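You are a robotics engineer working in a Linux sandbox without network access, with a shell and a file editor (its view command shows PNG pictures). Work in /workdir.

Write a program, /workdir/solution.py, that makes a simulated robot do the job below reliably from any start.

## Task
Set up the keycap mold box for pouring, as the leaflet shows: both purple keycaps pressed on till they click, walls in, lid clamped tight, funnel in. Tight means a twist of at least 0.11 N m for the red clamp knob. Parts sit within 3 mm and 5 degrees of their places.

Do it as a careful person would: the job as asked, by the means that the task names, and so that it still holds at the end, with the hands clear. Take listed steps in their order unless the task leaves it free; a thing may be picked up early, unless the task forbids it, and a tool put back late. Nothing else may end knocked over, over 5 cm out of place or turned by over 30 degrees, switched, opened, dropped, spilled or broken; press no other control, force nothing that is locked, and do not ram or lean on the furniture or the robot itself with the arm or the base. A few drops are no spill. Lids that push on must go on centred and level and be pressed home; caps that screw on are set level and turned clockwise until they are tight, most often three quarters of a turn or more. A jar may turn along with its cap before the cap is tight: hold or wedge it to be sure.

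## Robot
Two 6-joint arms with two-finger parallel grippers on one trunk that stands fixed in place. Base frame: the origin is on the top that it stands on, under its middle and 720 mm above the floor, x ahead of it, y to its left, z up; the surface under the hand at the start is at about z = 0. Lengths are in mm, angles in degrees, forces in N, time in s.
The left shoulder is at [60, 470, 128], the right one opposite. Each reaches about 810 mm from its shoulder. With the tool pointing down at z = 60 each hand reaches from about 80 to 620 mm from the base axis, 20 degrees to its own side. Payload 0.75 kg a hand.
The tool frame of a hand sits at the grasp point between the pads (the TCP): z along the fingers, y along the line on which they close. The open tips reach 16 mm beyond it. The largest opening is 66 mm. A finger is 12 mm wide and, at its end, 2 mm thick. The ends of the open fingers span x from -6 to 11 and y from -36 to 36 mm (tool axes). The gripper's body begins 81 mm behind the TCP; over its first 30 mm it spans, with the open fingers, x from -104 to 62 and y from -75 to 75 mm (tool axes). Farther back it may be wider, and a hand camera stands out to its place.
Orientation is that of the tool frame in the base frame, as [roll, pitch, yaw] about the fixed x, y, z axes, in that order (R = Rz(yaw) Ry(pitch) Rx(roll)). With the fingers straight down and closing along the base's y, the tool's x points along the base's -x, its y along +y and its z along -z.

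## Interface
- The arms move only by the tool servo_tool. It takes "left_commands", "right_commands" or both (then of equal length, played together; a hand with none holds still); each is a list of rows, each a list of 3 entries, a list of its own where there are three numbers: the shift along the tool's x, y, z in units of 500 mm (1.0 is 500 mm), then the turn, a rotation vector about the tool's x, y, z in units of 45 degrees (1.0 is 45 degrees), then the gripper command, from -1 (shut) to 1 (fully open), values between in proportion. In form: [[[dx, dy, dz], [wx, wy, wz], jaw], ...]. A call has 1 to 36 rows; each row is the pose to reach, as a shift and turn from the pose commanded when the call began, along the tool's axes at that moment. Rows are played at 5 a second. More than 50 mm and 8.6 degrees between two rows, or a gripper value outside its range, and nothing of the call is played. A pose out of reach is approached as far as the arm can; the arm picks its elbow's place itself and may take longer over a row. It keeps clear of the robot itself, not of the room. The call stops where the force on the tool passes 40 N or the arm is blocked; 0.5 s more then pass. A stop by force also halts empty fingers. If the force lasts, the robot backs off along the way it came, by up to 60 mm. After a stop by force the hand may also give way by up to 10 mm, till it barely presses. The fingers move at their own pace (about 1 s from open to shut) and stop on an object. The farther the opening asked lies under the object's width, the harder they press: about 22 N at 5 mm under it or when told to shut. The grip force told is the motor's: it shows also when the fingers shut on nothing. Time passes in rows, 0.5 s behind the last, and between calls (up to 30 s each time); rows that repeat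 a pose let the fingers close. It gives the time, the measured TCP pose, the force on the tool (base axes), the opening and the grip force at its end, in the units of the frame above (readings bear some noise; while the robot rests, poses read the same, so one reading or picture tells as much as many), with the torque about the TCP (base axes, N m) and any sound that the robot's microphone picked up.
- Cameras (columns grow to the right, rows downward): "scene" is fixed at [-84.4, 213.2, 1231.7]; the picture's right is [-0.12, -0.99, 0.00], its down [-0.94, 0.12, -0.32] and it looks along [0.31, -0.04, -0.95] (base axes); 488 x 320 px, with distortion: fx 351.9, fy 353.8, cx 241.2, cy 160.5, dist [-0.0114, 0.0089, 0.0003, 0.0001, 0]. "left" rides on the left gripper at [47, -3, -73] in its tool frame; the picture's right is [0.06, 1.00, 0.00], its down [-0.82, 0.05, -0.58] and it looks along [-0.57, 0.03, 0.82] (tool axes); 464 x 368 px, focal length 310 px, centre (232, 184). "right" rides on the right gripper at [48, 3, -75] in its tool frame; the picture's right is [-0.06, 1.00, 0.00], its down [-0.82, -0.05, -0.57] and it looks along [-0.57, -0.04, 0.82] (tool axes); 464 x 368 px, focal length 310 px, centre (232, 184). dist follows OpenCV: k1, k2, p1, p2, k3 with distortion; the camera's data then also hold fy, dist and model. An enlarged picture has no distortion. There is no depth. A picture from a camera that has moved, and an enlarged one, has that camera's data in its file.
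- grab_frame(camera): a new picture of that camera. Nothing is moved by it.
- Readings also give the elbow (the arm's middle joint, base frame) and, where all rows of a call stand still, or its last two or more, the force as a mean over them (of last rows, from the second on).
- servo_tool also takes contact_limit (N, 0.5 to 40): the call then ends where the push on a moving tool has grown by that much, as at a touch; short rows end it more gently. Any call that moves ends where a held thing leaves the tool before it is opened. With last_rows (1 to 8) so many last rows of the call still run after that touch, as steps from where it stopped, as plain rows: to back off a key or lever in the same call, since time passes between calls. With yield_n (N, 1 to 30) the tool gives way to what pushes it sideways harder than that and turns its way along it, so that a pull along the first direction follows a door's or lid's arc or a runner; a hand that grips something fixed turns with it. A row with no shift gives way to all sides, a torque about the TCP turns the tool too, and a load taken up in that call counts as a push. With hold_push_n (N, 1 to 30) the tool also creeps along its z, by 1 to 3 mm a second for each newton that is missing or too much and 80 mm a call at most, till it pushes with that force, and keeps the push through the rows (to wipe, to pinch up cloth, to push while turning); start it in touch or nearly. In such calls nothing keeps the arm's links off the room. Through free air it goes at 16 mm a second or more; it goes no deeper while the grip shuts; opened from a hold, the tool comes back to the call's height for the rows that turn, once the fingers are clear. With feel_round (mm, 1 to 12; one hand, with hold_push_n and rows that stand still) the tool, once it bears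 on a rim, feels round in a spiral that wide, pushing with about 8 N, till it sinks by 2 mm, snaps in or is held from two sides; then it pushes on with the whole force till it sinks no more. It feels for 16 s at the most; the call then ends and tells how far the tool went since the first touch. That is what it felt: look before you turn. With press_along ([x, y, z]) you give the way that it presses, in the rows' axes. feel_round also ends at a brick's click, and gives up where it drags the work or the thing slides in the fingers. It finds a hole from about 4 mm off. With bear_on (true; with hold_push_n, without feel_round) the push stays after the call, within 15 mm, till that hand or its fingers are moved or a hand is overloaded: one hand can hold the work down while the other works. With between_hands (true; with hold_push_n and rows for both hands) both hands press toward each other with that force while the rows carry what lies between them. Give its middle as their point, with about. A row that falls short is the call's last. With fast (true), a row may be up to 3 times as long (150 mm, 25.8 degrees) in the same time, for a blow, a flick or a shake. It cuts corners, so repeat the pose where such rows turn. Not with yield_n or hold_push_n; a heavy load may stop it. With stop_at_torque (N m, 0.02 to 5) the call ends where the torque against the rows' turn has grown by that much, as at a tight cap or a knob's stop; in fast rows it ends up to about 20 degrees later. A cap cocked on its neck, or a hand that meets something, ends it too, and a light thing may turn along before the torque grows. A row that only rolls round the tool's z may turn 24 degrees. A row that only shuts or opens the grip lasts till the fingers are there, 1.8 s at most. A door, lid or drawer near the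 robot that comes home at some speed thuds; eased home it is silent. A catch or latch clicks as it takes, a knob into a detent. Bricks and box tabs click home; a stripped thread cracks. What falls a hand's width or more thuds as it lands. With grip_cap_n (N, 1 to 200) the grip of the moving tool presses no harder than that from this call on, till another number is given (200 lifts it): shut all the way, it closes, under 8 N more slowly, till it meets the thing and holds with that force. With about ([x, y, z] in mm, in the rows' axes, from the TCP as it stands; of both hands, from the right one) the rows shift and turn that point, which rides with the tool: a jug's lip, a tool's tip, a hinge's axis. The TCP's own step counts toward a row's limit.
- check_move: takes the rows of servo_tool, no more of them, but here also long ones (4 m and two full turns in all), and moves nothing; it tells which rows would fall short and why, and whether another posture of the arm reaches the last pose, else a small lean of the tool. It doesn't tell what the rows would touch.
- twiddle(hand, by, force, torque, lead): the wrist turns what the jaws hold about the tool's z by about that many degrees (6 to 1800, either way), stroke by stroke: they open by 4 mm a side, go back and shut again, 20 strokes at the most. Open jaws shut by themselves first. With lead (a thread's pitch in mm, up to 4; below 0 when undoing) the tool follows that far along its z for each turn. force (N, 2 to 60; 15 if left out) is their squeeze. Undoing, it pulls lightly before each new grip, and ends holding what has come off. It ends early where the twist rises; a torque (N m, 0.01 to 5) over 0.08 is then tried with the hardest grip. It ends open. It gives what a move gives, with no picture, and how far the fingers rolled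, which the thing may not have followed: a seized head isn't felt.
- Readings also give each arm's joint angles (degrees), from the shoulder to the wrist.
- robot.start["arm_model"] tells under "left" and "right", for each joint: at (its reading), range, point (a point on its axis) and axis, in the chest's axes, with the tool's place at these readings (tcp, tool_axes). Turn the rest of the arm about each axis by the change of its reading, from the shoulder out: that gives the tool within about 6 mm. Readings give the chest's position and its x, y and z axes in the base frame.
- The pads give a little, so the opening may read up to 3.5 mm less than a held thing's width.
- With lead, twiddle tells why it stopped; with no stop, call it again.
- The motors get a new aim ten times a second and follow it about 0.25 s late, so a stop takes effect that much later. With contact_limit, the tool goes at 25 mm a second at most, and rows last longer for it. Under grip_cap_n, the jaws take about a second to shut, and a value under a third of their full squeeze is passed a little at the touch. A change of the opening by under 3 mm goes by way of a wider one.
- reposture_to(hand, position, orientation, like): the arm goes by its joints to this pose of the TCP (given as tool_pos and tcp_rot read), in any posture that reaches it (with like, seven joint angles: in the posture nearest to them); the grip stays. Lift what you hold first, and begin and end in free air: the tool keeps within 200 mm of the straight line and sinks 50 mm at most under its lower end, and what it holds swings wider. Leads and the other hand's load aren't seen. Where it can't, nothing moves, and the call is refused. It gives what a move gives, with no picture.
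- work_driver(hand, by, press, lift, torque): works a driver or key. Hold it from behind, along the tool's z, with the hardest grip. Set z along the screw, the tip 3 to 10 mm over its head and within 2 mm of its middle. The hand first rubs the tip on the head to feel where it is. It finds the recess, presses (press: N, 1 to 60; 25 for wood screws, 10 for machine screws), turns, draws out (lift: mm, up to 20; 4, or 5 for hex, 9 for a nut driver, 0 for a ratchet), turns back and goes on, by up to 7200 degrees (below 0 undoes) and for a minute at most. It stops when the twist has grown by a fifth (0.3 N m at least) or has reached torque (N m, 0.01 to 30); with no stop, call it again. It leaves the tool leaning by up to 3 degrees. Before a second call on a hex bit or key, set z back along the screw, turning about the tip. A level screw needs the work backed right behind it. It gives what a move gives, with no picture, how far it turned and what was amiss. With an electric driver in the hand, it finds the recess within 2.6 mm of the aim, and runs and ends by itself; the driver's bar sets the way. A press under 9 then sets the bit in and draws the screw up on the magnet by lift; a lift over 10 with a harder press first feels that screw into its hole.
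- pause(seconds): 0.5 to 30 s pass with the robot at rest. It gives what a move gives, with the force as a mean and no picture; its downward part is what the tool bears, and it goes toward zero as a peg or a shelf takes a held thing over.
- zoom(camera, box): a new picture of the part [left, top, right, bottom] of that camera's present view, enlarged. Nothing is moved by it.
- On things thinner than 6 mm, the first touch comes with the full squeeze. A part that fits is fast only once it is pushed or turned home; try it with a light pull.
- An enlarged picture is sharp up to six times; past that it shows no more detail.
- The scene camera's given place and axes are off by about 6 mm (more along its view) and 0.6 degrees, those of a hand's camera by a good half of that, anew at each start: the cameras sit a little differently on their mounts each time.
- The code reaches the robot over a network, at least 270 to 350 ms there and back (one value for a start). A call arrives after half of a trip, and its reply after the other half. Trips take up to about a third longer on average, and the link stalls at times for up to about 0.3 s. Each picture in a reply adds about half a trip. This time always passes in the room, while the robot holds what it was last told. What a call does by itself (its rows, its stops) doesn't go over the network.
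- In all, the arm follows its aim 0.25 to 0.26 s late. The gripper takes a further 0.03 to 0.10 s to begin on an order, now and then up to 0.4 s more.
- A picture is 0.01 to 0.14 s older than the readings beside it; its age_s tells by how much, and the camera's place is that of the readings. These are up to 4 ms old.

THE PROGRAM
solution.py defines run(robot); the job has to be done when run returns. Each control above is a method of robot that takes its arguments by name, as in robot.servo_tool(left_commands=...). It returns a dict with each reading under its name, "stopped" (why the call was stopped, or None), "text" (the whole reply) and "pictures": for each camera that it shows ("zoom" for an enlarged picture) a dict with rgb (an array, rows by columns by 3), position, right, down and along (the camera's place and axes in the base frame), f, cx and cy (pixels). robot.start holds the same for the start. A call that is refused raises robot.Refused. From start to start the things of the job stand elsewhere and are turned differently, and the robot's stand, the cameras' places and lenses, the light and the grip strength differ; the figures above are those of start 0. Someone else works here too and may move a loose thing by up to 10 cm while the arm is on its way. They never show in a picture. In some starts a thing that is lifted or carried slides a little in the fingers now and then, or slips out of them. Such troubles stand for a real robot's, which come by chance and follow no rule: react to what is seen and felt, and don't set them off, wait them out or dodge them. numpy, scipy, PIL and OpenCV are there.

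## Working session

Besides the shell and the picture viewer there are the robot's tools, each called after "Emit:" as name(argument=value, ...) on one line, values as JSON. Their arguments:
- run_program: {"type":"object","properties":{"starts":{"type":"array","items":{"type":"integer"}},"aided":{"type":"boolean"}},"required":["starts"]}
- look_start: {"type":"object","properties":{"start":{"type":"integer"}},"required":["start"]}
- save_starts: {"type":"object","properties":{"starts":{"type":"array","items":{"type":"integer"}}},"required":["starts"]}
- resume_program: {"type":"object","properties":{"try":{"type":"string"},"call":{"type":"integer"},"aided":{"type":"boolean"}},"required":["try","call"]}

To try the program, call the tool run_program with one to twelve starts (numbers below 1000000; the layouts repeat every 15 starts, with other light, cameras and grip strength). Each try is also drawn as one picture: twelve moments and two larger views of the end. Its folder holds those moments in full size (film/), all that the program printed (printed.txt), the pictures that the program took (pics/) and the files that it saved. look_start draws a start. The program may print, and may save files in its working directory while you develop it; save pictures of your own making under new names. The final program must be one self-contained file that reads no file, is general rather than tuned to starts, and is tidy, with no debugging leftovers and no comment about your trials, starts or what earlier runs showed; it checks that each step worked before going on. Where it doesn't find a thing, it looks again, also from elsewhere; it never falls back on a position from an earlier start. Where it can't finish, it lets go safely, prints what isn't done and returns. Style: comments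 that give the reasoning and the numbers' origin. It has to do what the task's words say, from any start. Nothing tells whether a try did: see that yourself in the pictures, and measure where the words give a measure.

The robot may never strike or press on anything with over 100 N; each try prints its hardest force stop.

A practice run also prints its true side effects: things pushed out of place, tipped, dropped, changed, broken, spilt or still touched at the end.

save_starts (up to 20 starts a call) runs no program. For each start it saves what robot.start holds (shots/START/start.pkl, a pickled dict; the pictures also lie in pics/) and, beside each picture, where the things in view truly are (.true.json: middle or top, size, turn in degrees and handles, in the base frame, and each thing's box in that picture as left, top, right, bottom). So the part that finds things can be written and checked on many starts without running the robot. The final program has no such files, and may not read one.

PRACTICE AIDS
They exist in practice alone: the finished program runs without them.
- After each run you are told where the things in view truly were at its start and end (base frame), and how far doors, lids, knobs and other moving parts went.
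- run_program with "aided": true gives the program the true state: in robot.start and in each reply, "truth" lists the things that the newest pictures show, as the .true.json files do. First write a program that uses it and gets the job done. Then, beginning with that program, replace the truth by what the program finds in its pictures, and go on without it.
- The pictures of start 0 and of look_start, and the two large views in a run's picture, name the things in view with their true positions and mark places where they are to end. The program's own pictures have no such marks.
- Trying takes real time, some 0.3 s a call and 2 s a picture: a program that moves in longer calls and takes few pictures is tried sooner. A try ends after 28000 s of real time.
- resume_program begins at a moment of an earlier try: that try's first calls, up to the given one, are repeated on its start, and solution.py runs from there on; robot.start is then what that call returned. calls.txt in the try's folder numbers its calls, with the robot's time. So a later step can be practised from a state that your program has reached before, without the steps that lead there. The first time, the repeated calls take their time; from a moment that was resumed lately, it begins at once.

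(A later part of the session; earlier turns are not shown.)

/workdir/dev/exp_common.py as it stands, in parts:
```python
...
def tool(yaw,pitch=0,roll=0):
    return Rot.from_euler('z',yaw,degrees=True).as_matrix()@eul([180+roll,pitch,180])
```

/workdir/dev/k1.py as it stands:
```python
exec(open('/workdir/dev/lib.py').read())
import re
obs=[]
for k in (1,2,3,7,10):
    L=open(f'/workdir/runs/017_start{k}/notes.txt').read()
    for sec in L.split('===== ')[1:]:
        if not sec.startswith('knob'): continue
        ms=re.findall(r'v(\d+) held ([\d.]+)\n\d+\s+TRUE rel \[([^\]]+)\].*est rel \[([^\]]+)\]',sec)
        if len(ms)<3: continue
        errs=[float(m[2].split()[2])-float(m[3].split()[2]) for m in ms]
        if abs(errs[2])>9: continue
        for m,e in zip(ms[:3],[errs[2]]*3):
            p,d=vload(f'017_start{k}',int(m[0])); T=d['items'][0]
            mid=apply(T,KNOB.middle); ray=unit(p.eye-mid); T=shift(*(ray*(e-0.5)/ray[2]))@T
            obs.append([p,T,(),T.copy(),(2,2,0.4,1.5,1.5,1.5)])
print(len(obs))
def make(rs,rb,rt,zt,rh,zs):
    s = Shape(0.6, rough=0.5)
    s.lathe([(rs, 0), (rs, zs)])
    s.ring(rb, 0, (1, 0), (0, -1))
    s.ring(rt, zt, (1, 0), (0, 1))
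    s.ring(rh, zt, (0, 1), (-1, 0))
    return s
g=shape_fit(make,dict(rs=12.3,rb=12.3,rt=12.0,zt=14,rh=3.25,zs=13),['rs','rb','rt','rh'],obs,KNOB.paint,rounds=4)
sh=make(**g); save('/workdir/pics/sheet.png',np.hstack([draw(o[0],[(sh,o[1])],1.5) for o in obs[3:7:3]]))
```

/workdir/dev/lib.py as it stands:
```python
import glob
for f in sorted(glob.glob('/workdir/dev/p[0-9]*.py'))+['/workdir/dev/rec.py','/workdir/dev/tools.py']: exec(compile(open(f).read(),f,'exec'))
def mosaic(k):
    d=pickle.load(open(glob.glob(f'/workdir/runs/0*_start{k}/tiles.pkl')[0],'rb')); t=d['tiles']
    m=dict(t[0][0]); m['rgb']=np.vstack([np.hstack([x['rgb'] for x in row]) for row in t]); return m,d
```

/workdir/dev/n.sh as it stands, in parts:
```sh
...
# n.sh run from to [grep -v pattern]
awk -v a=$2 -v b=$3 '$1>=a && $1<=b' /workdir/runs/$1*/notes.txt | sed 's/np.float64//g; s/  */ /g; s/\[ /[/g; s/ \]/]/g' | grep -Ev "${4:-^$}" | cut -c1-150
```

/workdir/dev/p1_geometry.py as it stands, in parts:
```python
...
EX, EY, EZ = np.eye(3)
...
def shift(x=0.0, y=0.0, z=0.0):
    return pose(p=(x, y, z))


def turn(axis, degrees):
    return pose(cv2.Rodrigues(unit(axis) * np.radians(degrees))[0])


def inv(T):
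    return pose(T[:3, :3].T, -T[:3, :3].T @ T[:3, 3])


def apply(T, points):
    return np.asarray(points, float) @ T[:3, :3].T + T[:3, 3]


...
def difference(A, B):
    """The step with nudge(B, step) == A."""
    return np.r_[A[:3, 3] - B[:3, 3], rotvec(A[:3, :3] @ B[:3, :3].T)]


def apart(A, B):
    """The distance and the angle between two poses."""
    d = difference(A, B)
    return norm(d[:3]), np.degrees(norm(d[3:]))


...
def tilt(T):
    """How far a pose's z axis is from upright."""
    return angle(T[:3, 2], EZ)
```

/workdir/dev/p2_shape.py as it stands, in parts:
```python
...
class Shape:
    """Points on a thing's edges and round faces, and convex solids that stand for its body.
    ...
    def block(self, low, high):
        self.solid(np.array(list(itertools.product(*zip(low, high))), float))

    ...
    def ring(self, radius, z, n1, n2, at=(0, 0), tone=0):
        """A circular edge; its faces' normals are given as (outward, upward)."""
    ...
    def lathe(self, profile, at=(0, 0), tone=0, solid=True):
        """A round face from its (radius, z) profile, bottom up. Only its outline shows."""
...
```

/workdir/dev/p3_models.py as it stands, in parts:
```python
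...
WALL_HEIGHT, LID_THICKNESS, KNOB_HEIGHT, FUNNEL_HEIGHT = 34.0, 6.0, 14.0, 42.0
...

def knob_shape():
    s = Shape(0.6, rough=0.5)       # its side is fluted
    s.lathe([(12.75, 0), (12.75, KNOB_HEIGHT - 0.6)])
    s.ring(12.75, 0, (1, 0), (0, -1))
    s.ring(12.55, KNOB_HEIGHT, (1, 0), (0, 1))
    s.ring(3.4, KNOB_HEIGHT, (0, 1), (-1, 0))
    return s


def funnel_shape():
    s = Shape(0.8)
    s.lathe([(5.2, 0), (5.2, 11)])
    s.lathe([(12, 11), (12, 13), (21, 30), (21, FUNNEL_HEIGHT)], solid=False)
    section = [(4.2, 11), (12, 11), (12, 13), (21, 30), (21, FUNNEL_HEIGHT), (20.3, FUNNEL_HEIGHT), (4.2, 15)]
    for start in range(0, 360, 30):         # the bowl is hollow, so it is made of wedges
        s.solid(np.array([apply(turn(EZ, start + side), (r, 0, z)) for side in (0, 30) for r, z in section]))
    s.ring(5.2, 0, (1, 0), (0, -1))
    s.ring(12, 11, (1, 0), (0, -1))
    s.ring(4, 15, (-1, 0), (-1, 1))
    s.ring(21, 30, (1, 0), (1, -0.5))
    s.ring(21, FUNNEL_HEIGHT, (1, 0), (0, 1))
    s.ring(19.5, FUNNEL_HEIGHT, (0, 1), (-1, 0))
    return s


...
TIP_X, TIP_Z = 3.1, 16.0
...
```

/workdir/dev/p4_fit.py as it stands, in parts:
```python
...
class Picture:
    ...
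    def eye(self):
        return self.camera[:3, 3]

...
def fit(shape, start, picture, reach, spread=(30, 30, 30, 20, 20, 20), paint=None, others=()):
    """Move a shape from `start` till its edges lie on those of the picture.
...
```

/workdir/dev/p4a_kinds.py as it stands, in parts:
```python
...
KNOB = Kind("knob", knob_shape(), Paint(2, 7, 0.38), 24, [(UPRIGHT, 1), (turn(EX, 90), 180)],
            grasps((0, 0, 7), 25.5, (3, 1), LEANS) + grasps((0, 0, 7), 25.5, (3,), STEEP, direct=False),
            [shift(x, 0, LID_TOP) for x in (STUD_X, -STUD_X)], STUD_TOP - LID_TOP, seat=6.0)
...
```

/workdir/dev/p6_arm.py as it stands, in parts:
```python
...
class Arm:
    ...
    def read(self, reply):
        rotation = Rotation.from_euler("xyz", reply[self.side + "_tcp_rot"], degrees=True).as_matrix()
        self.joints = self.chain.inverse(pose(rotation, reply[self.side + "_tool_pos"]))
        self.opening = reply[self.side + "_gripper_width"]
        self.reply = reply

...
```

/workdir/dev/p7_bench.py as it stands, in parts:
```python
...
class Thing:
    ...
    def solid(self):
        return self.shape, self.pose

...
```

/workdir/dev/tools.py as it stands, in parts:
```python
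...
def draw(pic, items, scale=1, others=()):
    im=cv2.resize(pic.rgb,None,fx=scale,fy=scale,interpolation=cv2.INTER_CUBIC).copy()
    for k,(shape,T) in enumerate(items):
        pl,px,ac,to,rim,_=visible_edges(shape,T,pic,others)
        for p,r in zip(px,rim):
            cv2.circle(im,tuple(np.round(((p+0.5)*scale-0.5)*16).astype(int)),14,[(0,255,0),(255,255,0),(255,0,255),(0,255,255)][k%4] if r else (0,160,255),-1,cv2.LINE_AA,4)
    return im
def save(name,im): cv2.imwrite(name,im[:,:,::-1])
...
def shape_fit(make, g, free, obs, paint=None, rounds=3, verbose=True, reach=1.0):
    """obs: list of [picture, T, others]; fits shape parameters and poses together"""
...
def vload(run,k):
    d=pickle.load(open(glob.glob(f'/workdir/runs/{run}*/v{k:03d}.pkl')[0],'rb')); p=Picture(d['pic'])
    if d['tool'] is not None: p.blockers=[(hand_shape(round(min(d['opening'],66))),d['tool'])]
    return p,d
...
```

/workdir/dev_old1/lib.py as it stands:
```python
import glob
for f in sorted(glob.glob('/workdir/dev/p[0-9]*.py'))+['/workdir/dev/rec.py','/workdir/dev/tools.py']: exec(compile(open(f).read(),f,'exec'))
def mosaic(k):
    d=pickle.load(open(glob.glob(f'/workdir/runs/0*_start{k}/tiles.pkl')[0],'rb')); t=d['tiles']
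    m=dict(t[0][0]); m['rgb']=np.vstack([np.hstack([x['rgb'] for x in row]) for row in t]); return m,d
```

View /workdir/pics/sheet.png

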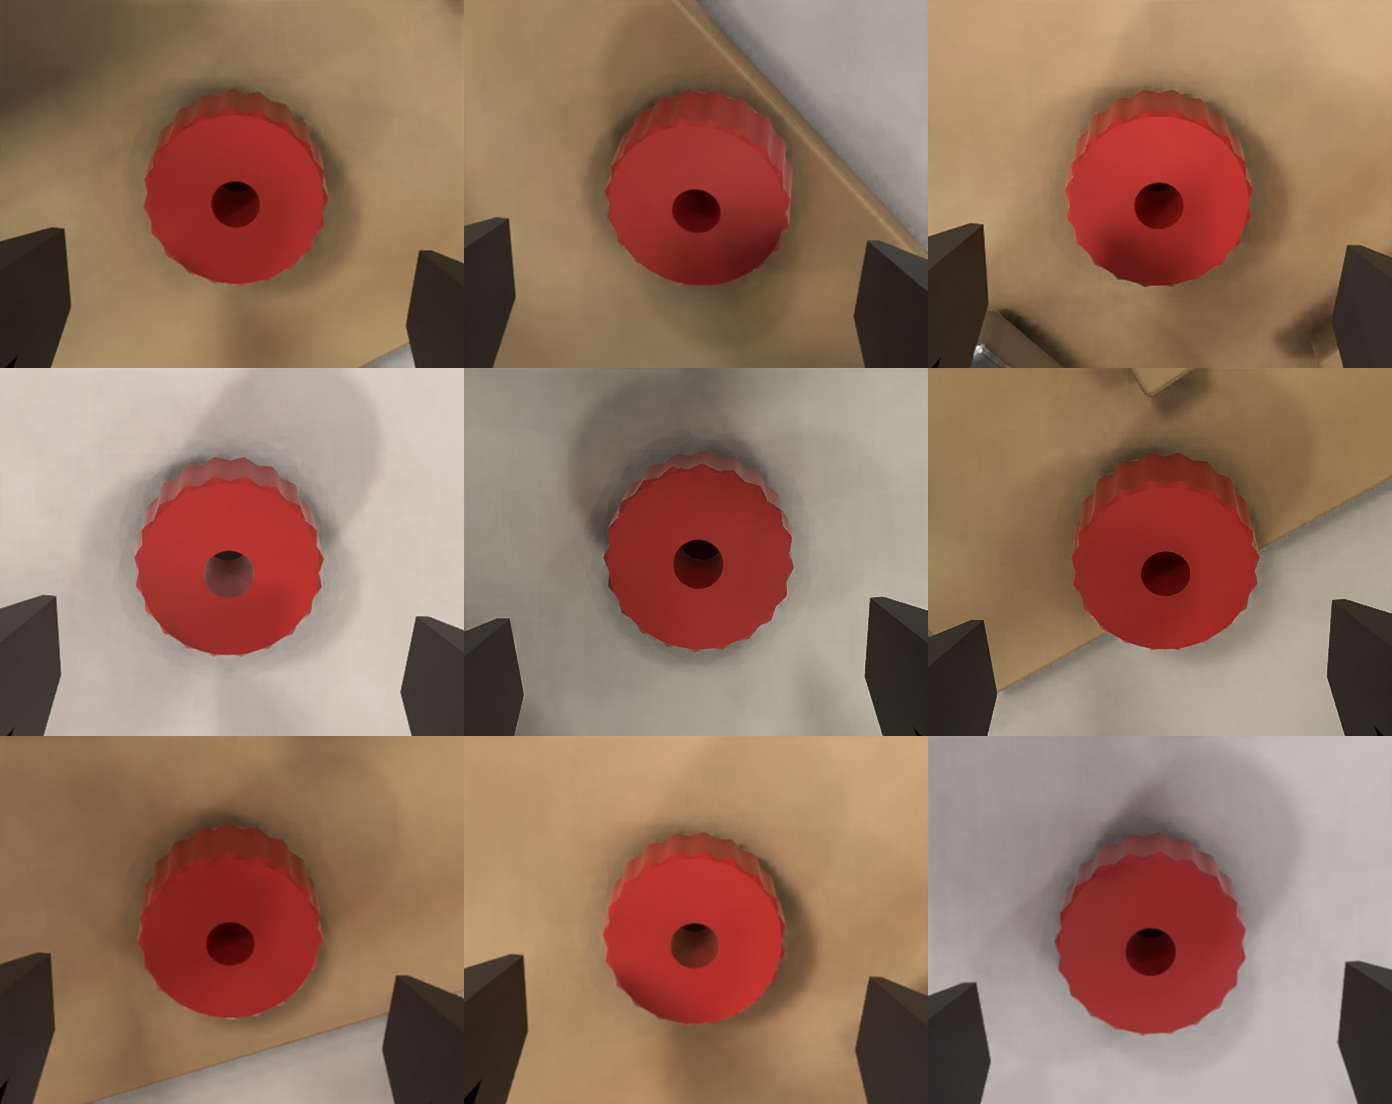

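```bash
cd /workdir; python3 - <<'E'
s=open('dev/k1.py').read()
s=s.replace("if abs(errs[2])>9: continue","if abs(errs[2])>9 or abs(errs[1]-errs[2])>3: continue")
s=s.replace("print(len(obs))","""held=len(obs)
for k in (1,2,3,7,10):
    for sec in open(f'/workdir/runs/017_start{k}/notes.txt').read().split('===== ')[1:]:
        if sec.startswith('knob'):
            for v in re.findall(r'v(\\d+) close (0.[6-9])',sec)[:1]:
                p,d=vload(f'017_start{k}',int(v[0])); T=d['items'][0]; obs.append([p,T,(),T.copy(),(3,3,1.5,1,1,1)])
print(held,len(obs))""")
s=s.replace("s = Shape(0.6, rough=0.5)","s = Shape(0.6, rough=0.5)\n    def ring(r,*a): s.step=2*np.pi*r/(120.5 if r>5 else 34.5); s.ring(r,*a)")
s=s.replace("    s.ring(rb","    ring(rb").replace("    s.ring(rt","    ring(rt").replace("    s.ring(rh","    ring(rh")
s=s.replace("rb=12.3","rb=12.5")
s+="""
print([round(float(difference(o[1],o[3])[2]),1) for o in obs]); print([round(tilt(o[1]),1) for o in obs])
for name,sh in (('old',KNOB.shape),('new',sh)):
    r=[fit(sh,o[3],o[0],2,(5,5,8,6,6,6),KNOB.paint) for o in obs]
    print(name,np.array([difference(f.pose,o[3])[2] for f,o in zip(r,obs)]).round(1),np.array([f.score for f in r]))
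"""
open('dev/k1.py','w').write(s)
E
OMP_NUM_THREADS=1 python3 dev/k1.py
```

```text
24 33
[0.63, 0.06, 0.0, 0.7, 0.66, 0.72, 0.64, 0.68, 0.74, 0.74, 0.78, 0.79, 0.64, 0.67, 0.61, 0.67, 0.74, 0.74, 0.51, 0.54, 0.56, 0.52, 0.59, 0.59, 0.02, 0.0, 0.92, 0.86, 0.88, 0.86, 0.81, 0.88, 0.89] rms 0.55 {'rs': 12.27, 'rb': 12.23, 'rt': 12.11, 'rh': 3.29}
[0.65, 0.06, 0.0, 0.74, 0.72, 0.76, 0.66, 0.78, 0.79, 0.83, 0.87, 0.84, 0.64, 0.75, 0.78, 0.69, 0.79, 0.81, 0.56, 0.63, 0.63, 0.54, 0.59, 0.58, 0.03, 0.0, 0.94, 0.9, 0.95, 0.9, 0.85, 0.92, 0.95] rms 0.6 {'rs': 12.23, 'rb': 12.08, 'rt': 12.14, 'rh': 3.3}
[0.7, 0.06, 0.0, 0.8, 0.8, 0.8, 0.67, 0.77, 0.78, 0.85, 0.87, 0.85, 0.62, 0.8, 0.84, 0.74, 0.8, 0.81, 0.6, 0.63, 0.63, 0.55, 0.58, 0.58, 0.06, 0.0, 0.95, 0.9, 0.97, 0.91, 0.86, 0.95, 0.94] rms 0.61 {'rs': 12.2, 'rb': 11.99, 'rt': 12.15, 'rh': 3.3}
[0.72, 0.06, 0.0, 0.83, 0.81, 0.86, 0.7, 0.77, 0.79, 0.83, 0.86, 0.85, 0.64, 0.82, 0.83, 0.76, 0.78, 0.81, 0.63, 0.65, 0.62, 0.53, 0.56, 0.57, 0.05, 0.0, 0.95, 0.91, 0.96, 0.93, 0.87, 0.95, 0.94] rms 0.63 {'rs': 12.19, 'rb': 11.92, 'rt': 12.15, 'rh': 3.3}
sd {'rs': 0.01, 'rb': 0.02, 'rt': 0.01, 'rh': 0.01}
[-0.7, 0.0, -0.0, -0.9, -0.7, -0.7, -0.3, -0.4, -0.4, 1.0, 0.9, 0.8, -1.0, -1.0, -1.1, -0.6, -0.4, -0.5, 1.6, 1.5, 1.5, -0.6, -0.8, -0.8, -0.2, -0.0, 2.9, 2.6, 3.0, 4.8, 4.2, 1.9, 2.7]
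[2.4, 3.1, 3.3, 1.6, 0.4, 0.9, 2.2, 1.6, 1.7, 0.5, 2.6, 3.2, 1.2, 1.3, 1.4, 1.2, 2.5, 1.8, 3.8, 3.0, 3.2, 2.3, 2.6, 2.4, 3.3, 2.9, 2.1, 1.0, 1.7, 1.4, 1.9, 4.4, 0.9]
old [-5.1  1.5 -1.2 -4.8 -5.1 -5.1 -3.9 -3.9 -4.1 -2.  -1.2 -1.4 -5.6 -5.7 -5.7 -4.7 -4.5 -4.9  0.5  0.4  0.4 -7.6 -7.8 -7.8 -1.4 -2.1 -2.1 -2.  -0.6  0.8 -1.8 -2.2 -1.3] [0.91 0.06 0.   0.96 0.94 0.96 0.77 0.84 0.84 0.87 0.89 0.9  0.93 0.88 0.91 0.94 0.86 0.92 0.91 0.87 0.9  0.93 0.9  0.9  0.02 0.   0.96 0.96 0.97 0.92 0.9  0.94 0.95]
new [-1.9  1.3 -1.2 -1.4 -1.5 -1.4 -0.5 -0.7 -0.7  1.7  2.   2.  -2.4 -2.3 -2.4 -1.  -0.8 -1.2  3.9  3.7  3.6 -4.5 -4.8 -4.7 -2.  -1.4  2.1  2.3  3.4  5.1  2.7  2.   2.6] [0.85 0.05 0.   0.81 0.8  0.86 0.67 0.78 0.81 0.87 0.88 0.89 0.72 0.82 0.83 0.78 0.78 0.8  0.75 0.82 0.84 0.8  0.83 0.84 0.03 0.   0.97 0.97 0.98 0.97 0.91 0.97 0.93]
```

```bash
cd /workdir; cat > dev/z2.py <<'E'
import re,sys,glob,numpy as np
np.set_printoptions(precision=1,suppress=True,linewidth=200)
for k in sys.argv[2:]:
    L=open(glob.glob(f'runs/{sys.argv[1]}_start{k}/notes.txt')[0]).read()
    for m in re.finditer(r'pick (\w+ ?\w*) (left|right) [\d.]+ lean ([-\d.]+).*\n(?:.*TRUE.*est-true \[(.*)\]\n)?\d+\s+at \[(.*)\]\n\d+\s+grip ([\d.]+) [\d.]+ \[(.*)\]\n\d+\s+in hand ([\d.]+) \d+ \[(.*)\].*\n(?:\d+\s+slid\? ([\d.]+) \d+ \[(.*)\])?',L):
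        f=lambda s: np.array(s.split(),float) if s else np.zeros(6)
        print(k,m[1][:3],m[2][0],m[3][:2],'e',f(m[4])[:3],'moved',(f(m[7])-f(m[5]))[:3],m[6],'hand',m[8],f(m[9])[[0,2,4]],m[10] or '',f(m[11])[[0,2,4]] if m[11] else '')
E
python3 dev/z2.py 017 0 1 2 3 7 10 11 | sed 's/  */ /g; s/\[ /[/g'
```

```text
0 key l 0. e [-1.6 -1.9 -0.6] moved [-0.2 0.9 -1.7] 16.4 hand 0.86 [-0.4 -0.9 -0. ] 
0 key l 0. e [-1.7 -2. -0.6] moved [0.2 0.4 -0.2] 16.6 hand 0.85 [-0.3 -0.1 -0. ] 0.86 [-0.2 -0. 1.7]
0 lon l 0. e [-1.6 -1.4 -0.2] moved [-0.1 0.2 -1. ] 3.8 hand 0.91 [-1.1 -0.1 -0.2] 
0 lon l 0. e [-2.1 -1.3 -0.3] moved [-0.2 -0.1 -0.7] 4.0 hand 0.9 [-0.9 0. -0.2] 
0 sho l 0. e [-2.5 -1.7 -0.6] moved [0.3 -0.2 -0.1] 4.2 hand 0.89 [-0.6 0.3 -0.3] 
0 sho l 1. e [-2.2 -2. -1.2] moved [-0.5 0.2 -1. ] 4.2 hand 0.84 [-1. -0.6 0.2] 0.9 [-0.9 -1. 0.1]
1 key l 11 e [-3.1 2.1 -0.9] moved [0.1 -0.1 -0.7] 16.6 hand 0.82 [0.3 0. -0.1] 0.83 [-0. 1.7 7.3]
1 key l 0. e [-3.4 2.3 -1.6] moved [-0.2 0.1 -0.6] 16.3 hand 0.77 [0.6 0.1 0.4] 0.8 [0.8 -0.1 1.9]
1 lon l 0. e [-3.5 1.1 -0.8] moved [0.3 -0.4 -0.3] 3.9 hand 0.83 [0.3 0.4 -0.2] 0.84 [0.1 1.1 -0.5]
1 lon l 4. e [-4.3 0.8 -2.4] moved [0.2 -0. -0.3] 3.8 hand 0.87 [0.1 -0.6 -0.2] 
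1 sho l 1. e [-3.4 0.7 -2.1] moved [-0.1 0.2 -1.1] 3.8 hand 0.77 [-0.4 -0.9 0.4] 0.83 [-0.2 -1.5 0.3]
1 sho l 0. e [-3.1 0.6 -2.3] moved [-0.2 0.5 -0.7] 4.1 hand 0.86 [-0.4 -0.2 0.2] 
1 lid l 12 e [-1.7 0.8 0.9] moved [0.3 -0.8 0.3] 55.5 hand 0.93 [1.1 0.1 0.1] 
1 kno l 5. e [-1.4 -0.1 -3.7] moved [2.6 3.3 -0.3] 24.8 hand 0.72 [-0.7 0.2 0.2] 0.82 [-3.7 -5.1 -34.8]
1 kno l 0. e [-0.5 1.7 -0.2] moved [-0.3 1.1 -2.4] 24.5 hand 0.8 [-1.2 -0.2 -0.2] 0.86 [-1.4 -0.2 -1.3]
2 key l 0. e [4.2 -1.7 -0.3] moved [-0.3 0.3 -0.2] 16.8 hand 0.7 [-0.4 -0.5 0.4] 0.76 [-0.1 -0.8 1.4]
2 key l 0. e [4.3 -1.3 -0.5] moved [-0.1 0.8 -0.8] 16.5 hand 0.86 [-0.9 -0.6 0.4] 
2 lon l 0. e [4.6 -1.2 0.3] moved [-0.3 0.2 -0.5] 3.7 hand 0.89 [-0.7 -0.1 -0.2] 
2 lon l 0. e [4.5 -1.3 0.3] moved [-0.5 -0.1 -0.4] 3.7 hand 0.9 [-0.4 0.1 -0.2] 
2 sho l 0. e [4.3 -1.4 -0.3] moved [-0.2 0.2 -0.2] 4.0 hand 0.89 [-0.9 0. -0.1] 
2 sho l 0. e [4.4 -1.5 -0.2] moved [0.4 0.2 -0.3] 4.0 hand 0.86 [-0.8 0. -0. ] 
2 lid l 12 e [3.9 -1.3 0.3] moved [-0.3 -0.2 -0.1] 54.7 hand 0.98 [-0.2 -0. -0.1] 
2 kno l 0. e [4.6 -1.3 -0.4] moved [-1.6 0.5 -1.7] 23.7 hand 0.68 [-2.1 -0.2 0.2] 0.94 [-4. 1.7 -2.9]
2 kno l 0. e [3.6 -1.6 -0.3] moved [-0.5 0.2 -1.6] 24.6 hand 0.61 [-1.5 -0.3 0.1] 0.8 [-3.2 1.4 -3. ]
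3 key l 0. e [-1.4 5.5 -0.3] moved [0.1 0.4 -0.7] 16.6 hand 0.87 [0.8 -0.9 0.1] 
3 key l 0. e [-2.8 6.6 -0.1] moved [-0.3 0.1 -0.2] 16.5 hand 0.87 [0.4 -0.5 0.1] 
3 lon l 11 e [-1.6 5.7 0.7] moved [0.7 0.9 -0.4] 3.5 hand 0.88 [-0.6 -0.5 -0.2] 
3 lon l 1. e [-2.5 7.2 1.1] moved [-0.1 2. -2.6] 4.0 hand 0.58 [-0.3 0. 0.2] 0.84 [-1.8 -2.6 -0.4]
3 sho l 0. e [-0.5 5.1 0.1] moved [-0.3 0.3 -2. ] 3.6 hand 0.74 [-0.7 -0. -0.2] 0.88 [-0.2 -2.7 -1.4]
3 sho l 0. e [-0.5 5.5 0.2] moved [0.3 0.1 -0.3] 3.6 hand 0.82 [0.2 -0.6 -0.2] 0.9 [0.3 -1.2 -1. ]
3 lid r 0. e [-3.2 -6.9 1.7] moved [-0.1 0. -0.4] 55.3 hand 0.68 [0.1 -0.8 -0.1] 1.0 [-7. -1.1 -0.2]
3 kno r 12 e [-1.8 0.5 -0.3] moved [-0.4 -0.1 -0.2] 24.8 hand 0.8 [-0.5 0.5 -0.4] 0.89 [-0.9 0.6 -2.6]
3 kno r 0. e [-1.7 -2.6 -0.2] moved [0.7 0.1 -0. ] 24.0 hand 0.71 [0.2 -0.1 -0.5] 0.9 [-1. 0.9 -3.3]
3 fun r 39 e [-3.6 -0.1 1. ] moved [-0.2 0.1 -0.5] 40.7 hand 0.95 [-1.2 0.2 0.2] 
7 key l 0. e [-3.8 -4.9 -0. ] moved [0.4 -0.1 -0.2] 16.6 hand 0.71 [-0.1 -0.5 0.1] 0.7 [0.1 -0.9 0.4]
7 key l 0. e [-2.5 -4.7 -0.6] moved [-0.5 0. -0.5] 16.6 hand 0.71 [-0.1 -0.9 0. ] 0.76 [0.3 -1.9 -0.9]
7 lon l 0. e [-4.3 -5.6 0.1] moved [-0.2 -0.9 -0.6] 3.8 hand 0.85 [-0.6 -0.3 -0.1] 
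7 lon l 0. e [-4.6 -6.3 0.3] moved [0.4 -0.2 -0.1] 3.9 hand 0.83 [-0.1 -0.6 -0.3] 0.84 [0. -0.9 -0.3]
7 sho l 1. e [-6.4 -7.6 0.1] moved [0. -0.2 -0.3] 4.0 hand 0.85 [0.3 -0.2 -0. ] 
7 sho l 0. e [-5.9 -8.2 0. ] moved [-0.7 -0.2 -1.3] 4.0 hand 0.8 [-0. -0.9 0.3] 0.85 [0.2 -1.8 -0.7]
7 lid r 12 e [10.4 3.7 -0.5] moved [0.2 -0.3 -1. ] 55.4 hand 0.98 [0.4 -0.8 -0.1] 
7 kno l 0. e [-8.2 -8.3 -0.1] moved [0. 0.4 -0.6] 24.5 hand 0.72 [-0.4 0. 0. ] 0.92 [-1.8 1.6 -2.6]
7 kno l 0. e [-5.6 -6.8 -0.4] moved [0.3 0.6 -0.6] 24.0 hand 0.66 [-0.6 0.1 0.2] 0.95 [-2.6 2.2 -3.2]
10 key l 0. e [2.9 -2.6 0.1] moved [0.4 0.4 -0.7] 16.1 hand 0.8 [0.1 -0.6 -0. ] 0.76 [0.4 -0.9 2.1]
10 key l 0. e [3.5 -2.4 -0.2] moved [0. 0.3 -0.3] 16.1 hand 0.81 [-0.1 -0.4 0.2] 0.81 [0.2 -0.7 2.1]
10 lon l 0. e [3.5 -1. -0.5] moved [0.3 0.4 -0.3] 4.0 hand 0.83 [0.5 0.1 -0.1] 0.85 [0.5 0.1 -0.1]
10 lon l 0. e [3.4 -1.1 -0.4] moved [-0.2 0.2 -1. ] 3.9 hand 0.86 [0.1 -0.3 -0.3] 
10 sho l 0. e [3.5 -2.5 -0.6] moved [-0.3 0.4 -0.5] 3.9 hand 0.83 [0.1 -0. -0.2] 0.91 [0.1 -0.2 -0.5]
10 sho l 0. e [3.3 -2.6 -0.6] moved [-0.2 1.1 -1.2] 3.8 hand 0.86 [-0.8 -0.6 -0.1] 
10 lid r 0. e [7.1 -4.9 1.6] moved [-0. -0.2 -0.4] 55.1 hand 1.0 [-0. -1.1 -0.1] 
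10 kno r 5. e [6. -2.5 0.7] moved [-0.1 0. -0.1] 24.1 hand 0.53 [-0.4 -0.2 0. ] 0.91 [-3.4 3.8 1.7]
10 kno l 11 e [2.5 -0.6 -0.3] moved [0.4 -0.1 -0. ] 24.2 hand 0.85 [-0.6 0.1 -0.2] 0.87 [-0.7 0.1 -1.2]
10 kno r 0. e [5.2 -4.2 -0.4] moved [-0. 0.1 -0.4] 23.8 hand 0.71 [-1.1 -0.2 -0.1] 0.92 [-2.4 1.1 -2.7]
10 fun l 0. e [3.5 -2. -0. ] moved [-0.1 0.9 -1.6] 40.7 hand 0.92 [-0.7 -1.2 -0. ] 
11 key l 4. e [0.6 -0.7 0.9] moved [-3.1 1.4 -0.4] 16.9 hand 0.76 [0.6 -0.9 -0.1] 0.83 [1. -1.9 -1.3]
11 key l 0. e [1.3 0.1 4. ] moved [-0.1 -0.2 0. ] 16.8 hand 0.78 [1.1 0.2 0.3] 0.77 [1.2 0.2 1.7]
11 lon l 0. e [0.9 -3.2 -0.5] moved [-0.5 -0.3 -0.4] 3.7 hand 0.86 [-0.9 0.1 0.2] 
11 lon l 0. e [0.8 -2.2 -0.1] moved [0.4 -0.3 -1.6] 4.0 hand 0.84 [-2.1 -0.2 0. ] 0.85 [2.8 -1.2 0. ]
11 sho l 0. e [1.7 -0.1 2.7] moved [0.2 0.1 -0.2] 3.8 hand 0.9 [0.1 -0.2 -0.1] 
11 sho l 0. e [1.5 0.4 3.1] moved [-0.4 -0. -0.8] 4.0 hand 0.84 [-0.2 -0.4 0.1] 0.85 [-0.1 -0.8 0. ]
11 lid r 35 e [-3. 1.4 0.1] moved [0.3 0.7 0. ] 55.5 hand 0.66 [-2.4 -0.4 -0.9] 0.78 [-7.1 3.5 -0.2]
```

```bash
cd /workdir; cat > dev/k1.py <<'E'
exec(open('/workdir/dev/lib.py').read())
import re
obs=[]
for k in (1,2,3,7,10):
    L=open(f'/workdir/runs/017_start{k}/notes.txt').read()
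    for m in re.finditer(r'v(\d+) close (0.[6-9]).*\n.*pick knob (left|right) [\d.]+ lean (0\.\d+).*\n(?:.*TRUE.*est-true \[(.*)\]\n)?\d+\s+at \[(.*)\]\n\d+\s+grip ([\d.]+) [\d.]+ \[(.*)\]\n(?:.*\n){1,2}\d+ v(\d+) held',L):
        p,d=vload(f'017_start{k}',int(m[1])); T=d['items'][0]; obs.append([p,T,(),T.copy(),(3,3,1.5,.5,.5,1)])
        p,d=vload(f'017_start{k}',int(m[9])); T=d['items'][0]; tool=d['tool']; dz=float(m[8].split()[2])
        h=inv(tool)@T; want=TIP_Z-3+7+dz; top=apply(h,(0,0,14)); eye=apply(inv(tool),p.eye); top=eye+(top-eye)*(want-14-eye[2])/(top[2]-eye[2])
        T=tool@shift(*(top+14*EZ))@turn(EY,180); obs.append([p,T,(),T.copy(),(2,2,1.2,.4,.4,1.5)])
print(len(obs))
def make(rs,rb,rt,zt,rh,zs):
    s = Shape(0.6, rough=0.5)
    def ring(r,*a): s.step=2*np.pi*r/(120.5 if r>5 else 34.5); s.ring(r,*a)
    s.lathe([(rs, 0), (rs, zs)])
    ring(rb, 0, (1, 0), (0, -1))
    ring(rt, zt, (1, 0), (0, 1))
    ring(rh, zt, (0, 1), (-1, 0))
    return s
g=shape_fit(make,dict(rs=12.5,rb=12.3,rt=12.3,zt=14,rh=3.3,zs=13.2),['rs','rb','rt','rh'],obs,KNOB.paint,rounds=5)
sh=make(**g); save('/workdir/pics/sheet.png',np.hstack([draw(o[0],[(sh,o[1])],1.5) for o in obs[2:4]]))
for name,sh in (('old',KNOB.shape),('new',sh)):
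    r=[fit(sh,o[3],o[0],2,(5,5,8,6,6,6),KNOB.paint) for o in obs]
    print(name,np.array([difference(f.pose,o[3])[2] for f,o in zip(r,obs)]).round(1),np.array([f.score for f in r]),np.array([apart(f.pose,o[3])[1] for f,o in zip(r,obs)]).round(1),sep='\n')
E
OMP_NUM_THREADS=1 python3 dev/k1.py
```

```text
14
[0.0, 0.03, 0.92, 0.8, 0.92, 0.61, 0.93, 0.72, 0.87, 0.78, 0.93, 0.76, 0.94, 0.78] rms 0.64 {'rs': 12.65, 'rb': 12.26, 'rt': 12.5, 'rh': 3.41}
[0.0, 0.04, 0.94, 0.9, 0.95, 0.72, 0.95, 0.8, 0.9, 0.89, 0.95, 0.86, 0.94, 0.88] rms 0.65 {'rs': 12.67, 'rb': 12.13, 'rt': 12.53, 'rh': 3.42}
[0.0, 0.03, 0.98, 0.91, 0.97, 0.73, 0.96, 0.8, 0.95, 0.89, 0.97, 0.88, 0.95, 0.84] rms 0.6 {'rs': 12.65, 'rb': 11.97, 'rt': 12.52, 'rh': 3.42}
[0.0, 0.02, 0.98, 0.89, 0.99, 0.75, 0.99, 0.8, 0.99, 0.91, 0.98, 0.89, 0.95, 0.84] rms 0.54 {'rs': 12.64, 'rb': 11.97, 'rt': 12.51, 'rh': 3.41}
[0.0, 0.02, 0.98, 0.88, 0.99, 0.77, 0.99, 0.79, 0.99, 0.91, 0.98, 0.86, 0.94, 0.82] rms 0.54 {'rs': 12.65, 'rb': 11.97, 'rt': 12.52, 'rh': 3.41}
sd {'rs': 0.03, 'rb': 1.0, 'rt': 0.03, 'rh': 0.02}
old
[-2.1  4.8 -2.1 -3.5 -2.  -3.1  0.8 -1.  -1.8 -2.2 -1.7 -2.9 -1.3 -1.6]
[0.   0.15 0.96 0.95 0.96 0.78 0.92 0.9  0.9  0.94 0.96 0.95 0.95 0.94]
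[0.2 7.8 5.3 3.1 5.  3.1 2.8 3.9 7.1 2.7 5.3 3.3 2.2 3. ]
new
[-1.6  2.1 -0.2 -1.6 -0.1  0.2  2.6  0.9  2.2  0.2  0.  -0.5 -0.8  0.5]
[0.   0.17 0.99 0.86 0.99 0.81 1.   0.8  0.99 0.91 0.98 0.84 0.95 0.86]
[0.4 6.5 3.1 1.5 2.1 2.  1.2 0.8 0.3 1.1 2.1 0.5 1.7 0.7]
```

```bash
cd /workdir; python3 - <<'E'
s=open('dev/k1.py').read()
s=s.replace("    s.lathe([(rs, 0), (rs, zs)])\n    ring(rb, 0,","    s.lathe([(rs, 1.2), (rs, zs)],solid=False); s.solid(np.array([apply(turn(EZ,a),(r,0,z)) for a in range(0,360,30) for r,z in ((11.5,0),(12.3,1.5),(12.3,14))]))\n    ring(rb, 1,")
s=s.replace("rb=12.3","rb=12.5").replace("obs=[]\nfor k in (1,","obs=[]\nfor k in (")
open('dev/k1.py','w').write(s)
E
OMP_NUM_THREADS=1 python3 dev/k1.py
```

```text
12
[0.92, 0.86, 0.93, 0.7, 0.89, 0.74, 0.86, 0.82, 0.94, 0.81, 0.93, 0.81] rms 0.7 {'rs': 12.63, 'rb': 12.43, 'rt': 12.51, 'rh': 3.41}
[0.96, 0.93, 0.96, 0.77, 0.92, 0.85, 0.89, 0.91, 0.95, 0.91, 0.95, 0.89] rms 0.74 {'rs': 12.67, 'rb': 12.32, 'rt': 12.54, 'rh': 3.43}
[0.97, 0.95, 0.97, 0.79, 0.92, 0.86, 0.93, 0.93, 0.94, 0.93, 0.97, 0.88] rms 0.75 {'rs': 12.69, 'rb': 12.25, 'rt': 12.55, 'rh': 3.43}
[0.98, 0.95, 0.98, 0.78, 0.9, 0.88, 0.93, 0.91, 0.96, 0.93, 0.99, 0.89] rms 0.74 {'rs': 12.72, 'rb': 12.19, 'rt': 12.54, 'rh': 3.43}
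[0.99, 0.92, 0.98, 0.78, 0.92, 0.86, 0.94, 0.9, 0.96, 0.92, 0.97, 0.89] rms 0.74 {'rs': 12.75, 'rb': 12.18, 'rt': 12.55, 'rh': 3.43}
sd {'rs': 0.03, 'rb': 0.03, 'rt': 0.02, 'rh': 0.02}
old
[-2.1 -3.5 -2.  -3.1  0.8 -1.  -1.8 -2.2 -1.7 -2.9 -1.3 -1.6]
[0.96 0.95 0.96 0.78 0.92 0.9  0.9  0.94 0.96 0.95 0.95 0.94]
[5.3 3.1 5.  3.1 2.8 3.9 7.1 2.7 5.3 3.3 2.2 3. ]
new
[-1.5 -1.7 -0.9 -1.4  0.8  0.7  0.7 -0.3 -1.2 -1.1 -0.   0. ]
[0.99 0.92 0.99 0.8  0.94 0.87 0.96 0.9  0.97 0.93 0.97 0.9 ]
[1.3 0.8 0.9 0.4 3.1 0.8 2.1 0.5 0.6 0.1 2.  0.3]
```

View /workdir/pics/sheet.png

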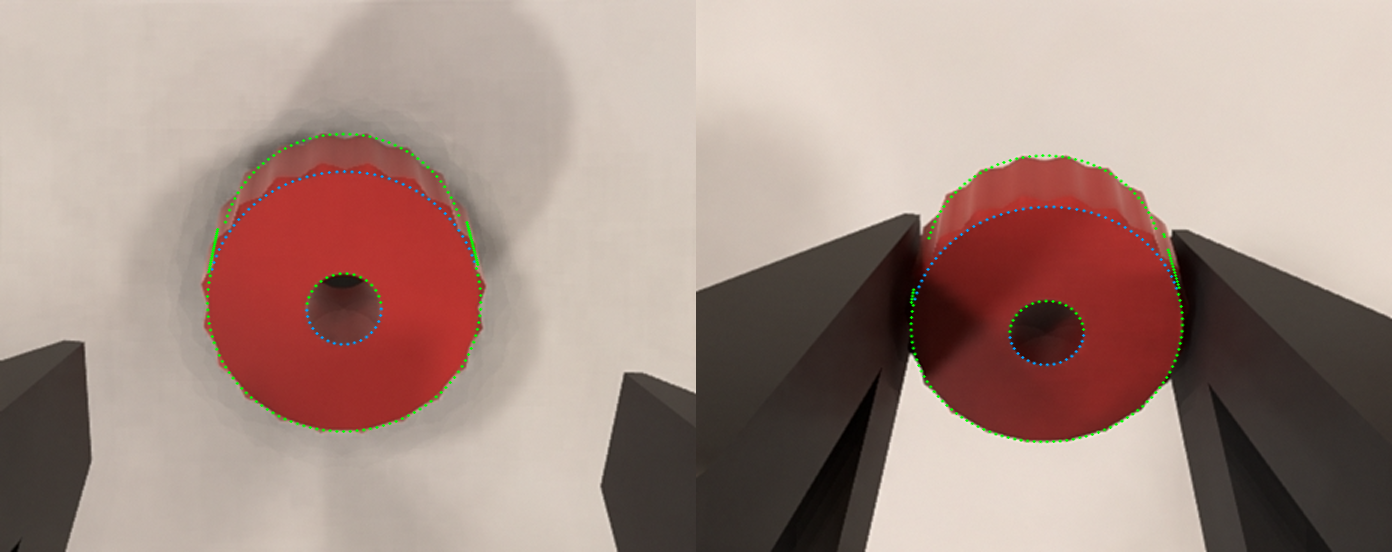

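```bash
cd /workdir; python3 - <<'E'
s=open('dev/p3_models.py').read()
old=s[s.index("def knob_shape"):s.index("def funnel_shape")]
new='''def knob_shape():
    s = Shape(0.6, rough=0.5)       # its side is fluted
    s.lathe([(12.65, 1.8), (12.65, KNOB_HEIGHT - 0.6)])
    s.block((-7, -7, 0), (7, 7, 1.8))       # the collar that it stands on
    s.ring(12.6, 1.8, (1, 0), (0, -1))
    s.ring(12.5, KNOB_HEIGHT, (1, 0), (0, 1))
    s.ring(3.4, KNOB_HEIGHT, (0, 1), (-1, 0))
    return s


'''
open('dev/p3_models.py','w').write(s.replace(old,new))
E
sed -n '/===== lid/,$p' runs/017_start0/notes.txt | sed 's/np.float64//g; s/  */ /g' | head -24 | cut -c1-150; echo; sed -n '/===== lid/,$p' runs/017_start7/notes.txt | sed 's/np.float64//g; s/  */ /g' | grep -v " free \[\| level\|leaning" | head -90| cut -c1-150
```

```text
264 ===== lid
267 located 0.39 362 [-1.96 3.69 -0.18 -0.06 -0. -0.27] free 1.0 1.06 
267 v063 located 0.39
267 v064 no lid
267 TROUBLE the lid isn't where it was
277 v065 sweep
279 located 0.64 496 [ 2.1 -1.36 -0.3 -0.01 0.07 0.91] free 0.65 1.76 
279 v066 located 0.64
279 free 0.7 451 [ 0.01 -1.38 -1.15 2.1 7.01 0.63] tilt 2.84 z 19.79
279 level 20.5 0.66 [-0.13 -0.18 -0.64 -0.58 6.13 0.19] z 20.3
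279 leaning 0.99 [ 0.42 1.81 -9.93 2.57 7.78 0.64] tilt 3.58
279 v067 lid [0.99]
281 located 0.44 670 [-0.08 -1.04 10.89 -2.94 -7.79 -1.9 ] free 0.64 0.51 [-5.1 -0.6 9.86 -6.56 6.88 0.95]
281 v068 located 0.64
281 free 0.71 478 [ 7.96 0.29 1.09 6.53 -6.51 -2.75] tilt 3.89 z 21.96
281 level 20.5 0.58 [ 5.73 1.41 -1.1 3.32 -8.61 -3.11] z 19.77
281 v069 lid [0.71]
281 TROUBLE no grasp takes the lid to its place
283 located 0.53 492 [-1.6 -0.69 -0.85 -3.06 -8.16 -2.02] free 0.67 1.61 
283 v070 located 0.53
283 v071 no lid
283 TROUBLE the lid isn't where it was
293 v072 sweep
295 located 0.62 487 [ 1.97 -1.7 -0.03 0.06 0.08 0.35] free 0.66 1.66 

291 ===== lid
294 located 1.0 332 [-0.59 -0.15 -0.89 -0.18 0.01 -0. ] free 1.0 1.17 
294 v071 located 1.00
294 free 1.0 333 [-0.01 0.08 -0. -0.22 0.17 -0. ] tilt 0.38 z 14.73
294 v072 lid [1.0]
298 free 1.0 350 [-0.09 0.17 -0.32 -0.1 -0.3 -0.04] tilt 0.35 z 14.47
298 v073 close 1.00
298 pick lid right 1.3 lean 12.12 tilt 0.12 height 7.38 [-0.08 0.12 -0.25 -0.05 -0.02 -0.03]
298 TRUE [328.0, -88.0, 18.0] -87.0 0 est-true [10.41 3.69 -0.45]
303 at [ 0.09 1.55 0.36 0.06 -0.07 -0.07]
304 grip 55.4 27.9 [ 0.3 1.26 -0.62 0.16 -0.07 -0.07]
307 in hand 0.98 310 [ 0.38 -0.1 -0.79 0.06 -0.08 0.03] opening 55.4
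307 v074 held 0.98
307 TRUE rel [ 60.27 -188.17 74. ] yaw -101.0 tilt 0 base [223.0, 78.0, 39.0] 14.0 1 est rel [ 86.23 -180.58 67.38]
309 in hand 0.97 310 [ 0.34 -0.09 -0.74 0.42 -0.03 0.17] opening 55.4
309 v075 held 0.97
309 TRUE rel [-23.47 -90. 109. ] yaw -1.0 tilt 2 base [223.0, 78.0, 39.0] 14.0 1 est rel [ -0.18 -85.87 104.93]
309 located 0.42 736 [ 1.75 -0.93 -0.06 -0.43 0.37 -0.15] free 0.91 0.61 
309 v076 located 0.42
321 mold sought 0.78 [ 15.05 11.97 -17.11 0.75 0.73 0.85]
323 located 0.24 2414 [-0.26 1.2 18.69 -0.68 -0.2 -2.85] free 0.85 0.23 [-15.18 -10.13 16.84 -0.14 -0.24 -0.9 ]
323 v077 located 0.85
323 TROUBLE the mold wasn't where it had been
328 in hand 0.97 310 [ 0.27 -0.09 -0.76 0.44 -0.07 0.19] opening 55.4
328 v078 held 0.97
328 TRUE rel [-23.47 -85.87 109. ] yaw -1.0 tilt 1 base [223.0, 78.0, 39.0] 14.0 1 est rel [ -1.33 -82.46 106.62]
328 located 0.5 745 [ 0.86 2.13 1.23 -0.07 0.16 0.79] free 0.9 0.61 
328 v079 located 0.50
340 mold sought 0.78 [ 15.16 10.16 -16.83 0.17 0.25 0.89]
342 located 0.24 2555 [-0.19 1.79 17.28 -0.54 -0.38 0.31] free 0.84 0.21 [-15.09 -10.55 16.73 -0.25 -0.23 -0.9 ]
342 v080 located 0.84
342 TROUBLE the mold wasn't where it had been
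347 in hand 0.98 310 [ 0.21 -0.09 -0.77 0.46 -0.11 0.2 ] opening 55.4
347 v081 held 0.98
347 TRUE rel [-23.71 -90.97 112. ] yaw -1.0 tilt 1 base [223.0, 78.0, 39.0] 14.0 1 est rel [ -1.25 -87.03 109.23]
347 located 0.55 746 [0.58 2.15 1.01 0.01 0.14 1.06] free 0.88 0.65 
347 v082 located 0.55
352 lined up [ 0.51 21.68]
353 down 16.0 0 -0.32 [ 1.57 15.65] [-0.3, 1.1, 2.6]
354 down 14.0 0 -0.22 [ 1.7 13.76] [0.4, 0.1, 3.1]
355 down 12.0 0 -0.8 [ 1.76 11.18] [0.3, 6.5, 5.6]
356 down 10.0 0 0.7 [ 1.83 10.68] [1.5, 6.2, 5.2]
357 down 8.0 0 -0.2 [1.92 7.79] [0.6, 6.2, 4.6]
358 down -5.0 0 12.14 [3.8 7.2] [0.7, 6.7, 16.2]
358 TRUE rel [-18.19 1.44 61. ] yaw 0.0 tilt 8 base [223.0, 78.0, 39.0] 14.0 1 est rel [ 1.34 3.32 58.2 ]
359 down -5.0 2 12.27 [4.65 7.34] [2.4, 9.2, 16.3]
359 TRUE rel [-16.98 2.17 61. ] yaw 0.0 tilt 8 base [223.0, 78.0, 39.0] 14.0 1 est rel [ 2.5 3.68 58.34]
362 in hand 0.44 312 [ 0.16 0.05 0.45 0.12 0.23 -2.52] opening 55.4
362 slid? 0.97 259 [-0.43 -0.1 -0.31 0.26 -9.02 0.17]
362 v083 held 0.97
362 TRUE rel [-17.41 -86.35 105. ] yaw 0.0 tilt 8 base [223.0, 78.0, 39.0] 14.0 1 est rel [ 1.8 -84.35 101.96]
362 located 0.46 806 [ 0.33 0.42 0.39 -0.07 -0.06 -0.77] free 0.92 0.68 
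362 v084 located 0.46
374 mold sought 0.78 [ 14.43 8.55 -17.54 0.19 0.11 -0.21]
376 located 0.23 2465 [-0.02 1.12 18.74 -1.1 -0.3 -2.09] free 0.84 0.22 [-15. -10.1 16.6 -0.16 -0.28 -0.88]
376 v085 located 0.84
376 TROUBLE the mold wasn't where it had been
381 in hand 0.95 259 [ 0.05 -0.01 0.02 0.02 -0.05 -0. ] opening 55.4
381 v086 held 0.95
381 TRUE rel [-20.56 -86.6 112. ] yaw -2.0 tilt 1 base [223.0, 78.0, 39.0] 14.0 1 est rel [ 2.04 -83.32 109.37]
381 located 0.47 920 [ 1.93 2.36 1.13 -0.12 -0.12 -0.02] free 0.86 0.4 [17.94 7.82 -1.68 0.68 -0.97 1.07]
381 v087 located 0.86
386 lined up [ 0.63 20.58]
387 down 16.0 0 1.59 [ 1.48 17.6 ] [0.1, 2.8, 5.2]
388 down 14.0 0 0.76 [ 1.28 14.74] [0.4, 1.6, 3.7]
389 down 12.0 0 0.04 [ 0.95 12.03] [0.7, 1.4, 3.6]
390 down 10.0 0 -0.39 [1.12 9.59] [0.3, 0.2, 2.4]
391 down 8.0 0 -0.82 [1.06 7.17] [0.0, -0.3, 2.8]
392 down -5.0 0 4.29 [ 2.07 -0.64] [0.4, 6.1, 11.4]
392 TRUE rel [-0.97 0.24 51. ] yaw 0.0 tilt 1 base [223.0, 78.0, 39.0] 14.0 1 est rel [ 0.92 1.32 50.35]
398 located 0.92 302 [-0.25 -0.12 -0.38 -0.35 0.22 0.04] free 0.97 0.4 
398 v088 located 0.92
398 in place 0.96 323 [-0.32 0.7 -0.42 0.06 0.42 0.19]
398 v089 after
398 ===== knob
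402 free 0.99 264 [-0.24 0.13 0.76 0.01 -0.47 -0.09] tilt 5.66 z 4.94
402 v090 knob [0.98]
406 free 0.9 262 [ 1.42 -0.53 -2.78 -0.05 -1.72 0.39] tilt 7.92 z 5.43
406 v091 close 0.85
406 pick knob left 0.4 lean 0.05 tilt 0.05 height 0.14 [ 1.29 -0.38 -1.28 2.19 5.94 4.93]
406 TRUE [363.0, 53.0, 14.0] -26.0 0 est-true [-8.15 -8.33 -0.15]
411 at [ 0.36 1. 0.14 -0.19 0.08 0.02]
412 grip 24.5 27.7 [ 0.36 1.41 -0.48 -0.1 0.04 -0.07]
415 in hand 0.72 202 [-0.37 0.15 0.02 0.01 0.01 -0. ] opening 24.5
415 slid? 0.92 196 [-1.84 0.19 1.56 0.04 -2.64 0.01]
415 v092 held 0.92
415 TRUE rel [131.73 -58.61 73. ] yaw -39.0 tilt 0 base [223.0, 78.0, 39.0] 14.0 1 est rel [115.77 -65.71 67.62]
417 in hand 0.87 195 [-0. -0.01 0.03 -0.02 0.02 -0. ] opening 24.5
417 v093 held 0.87
417 TRUE rel [ 88.52 3.69 100. ] yaw -82.0 tilt 2 base [223.0, 78.0, 39.0] 14.0 1 est rel [73.1 -3.16 95.89]
```

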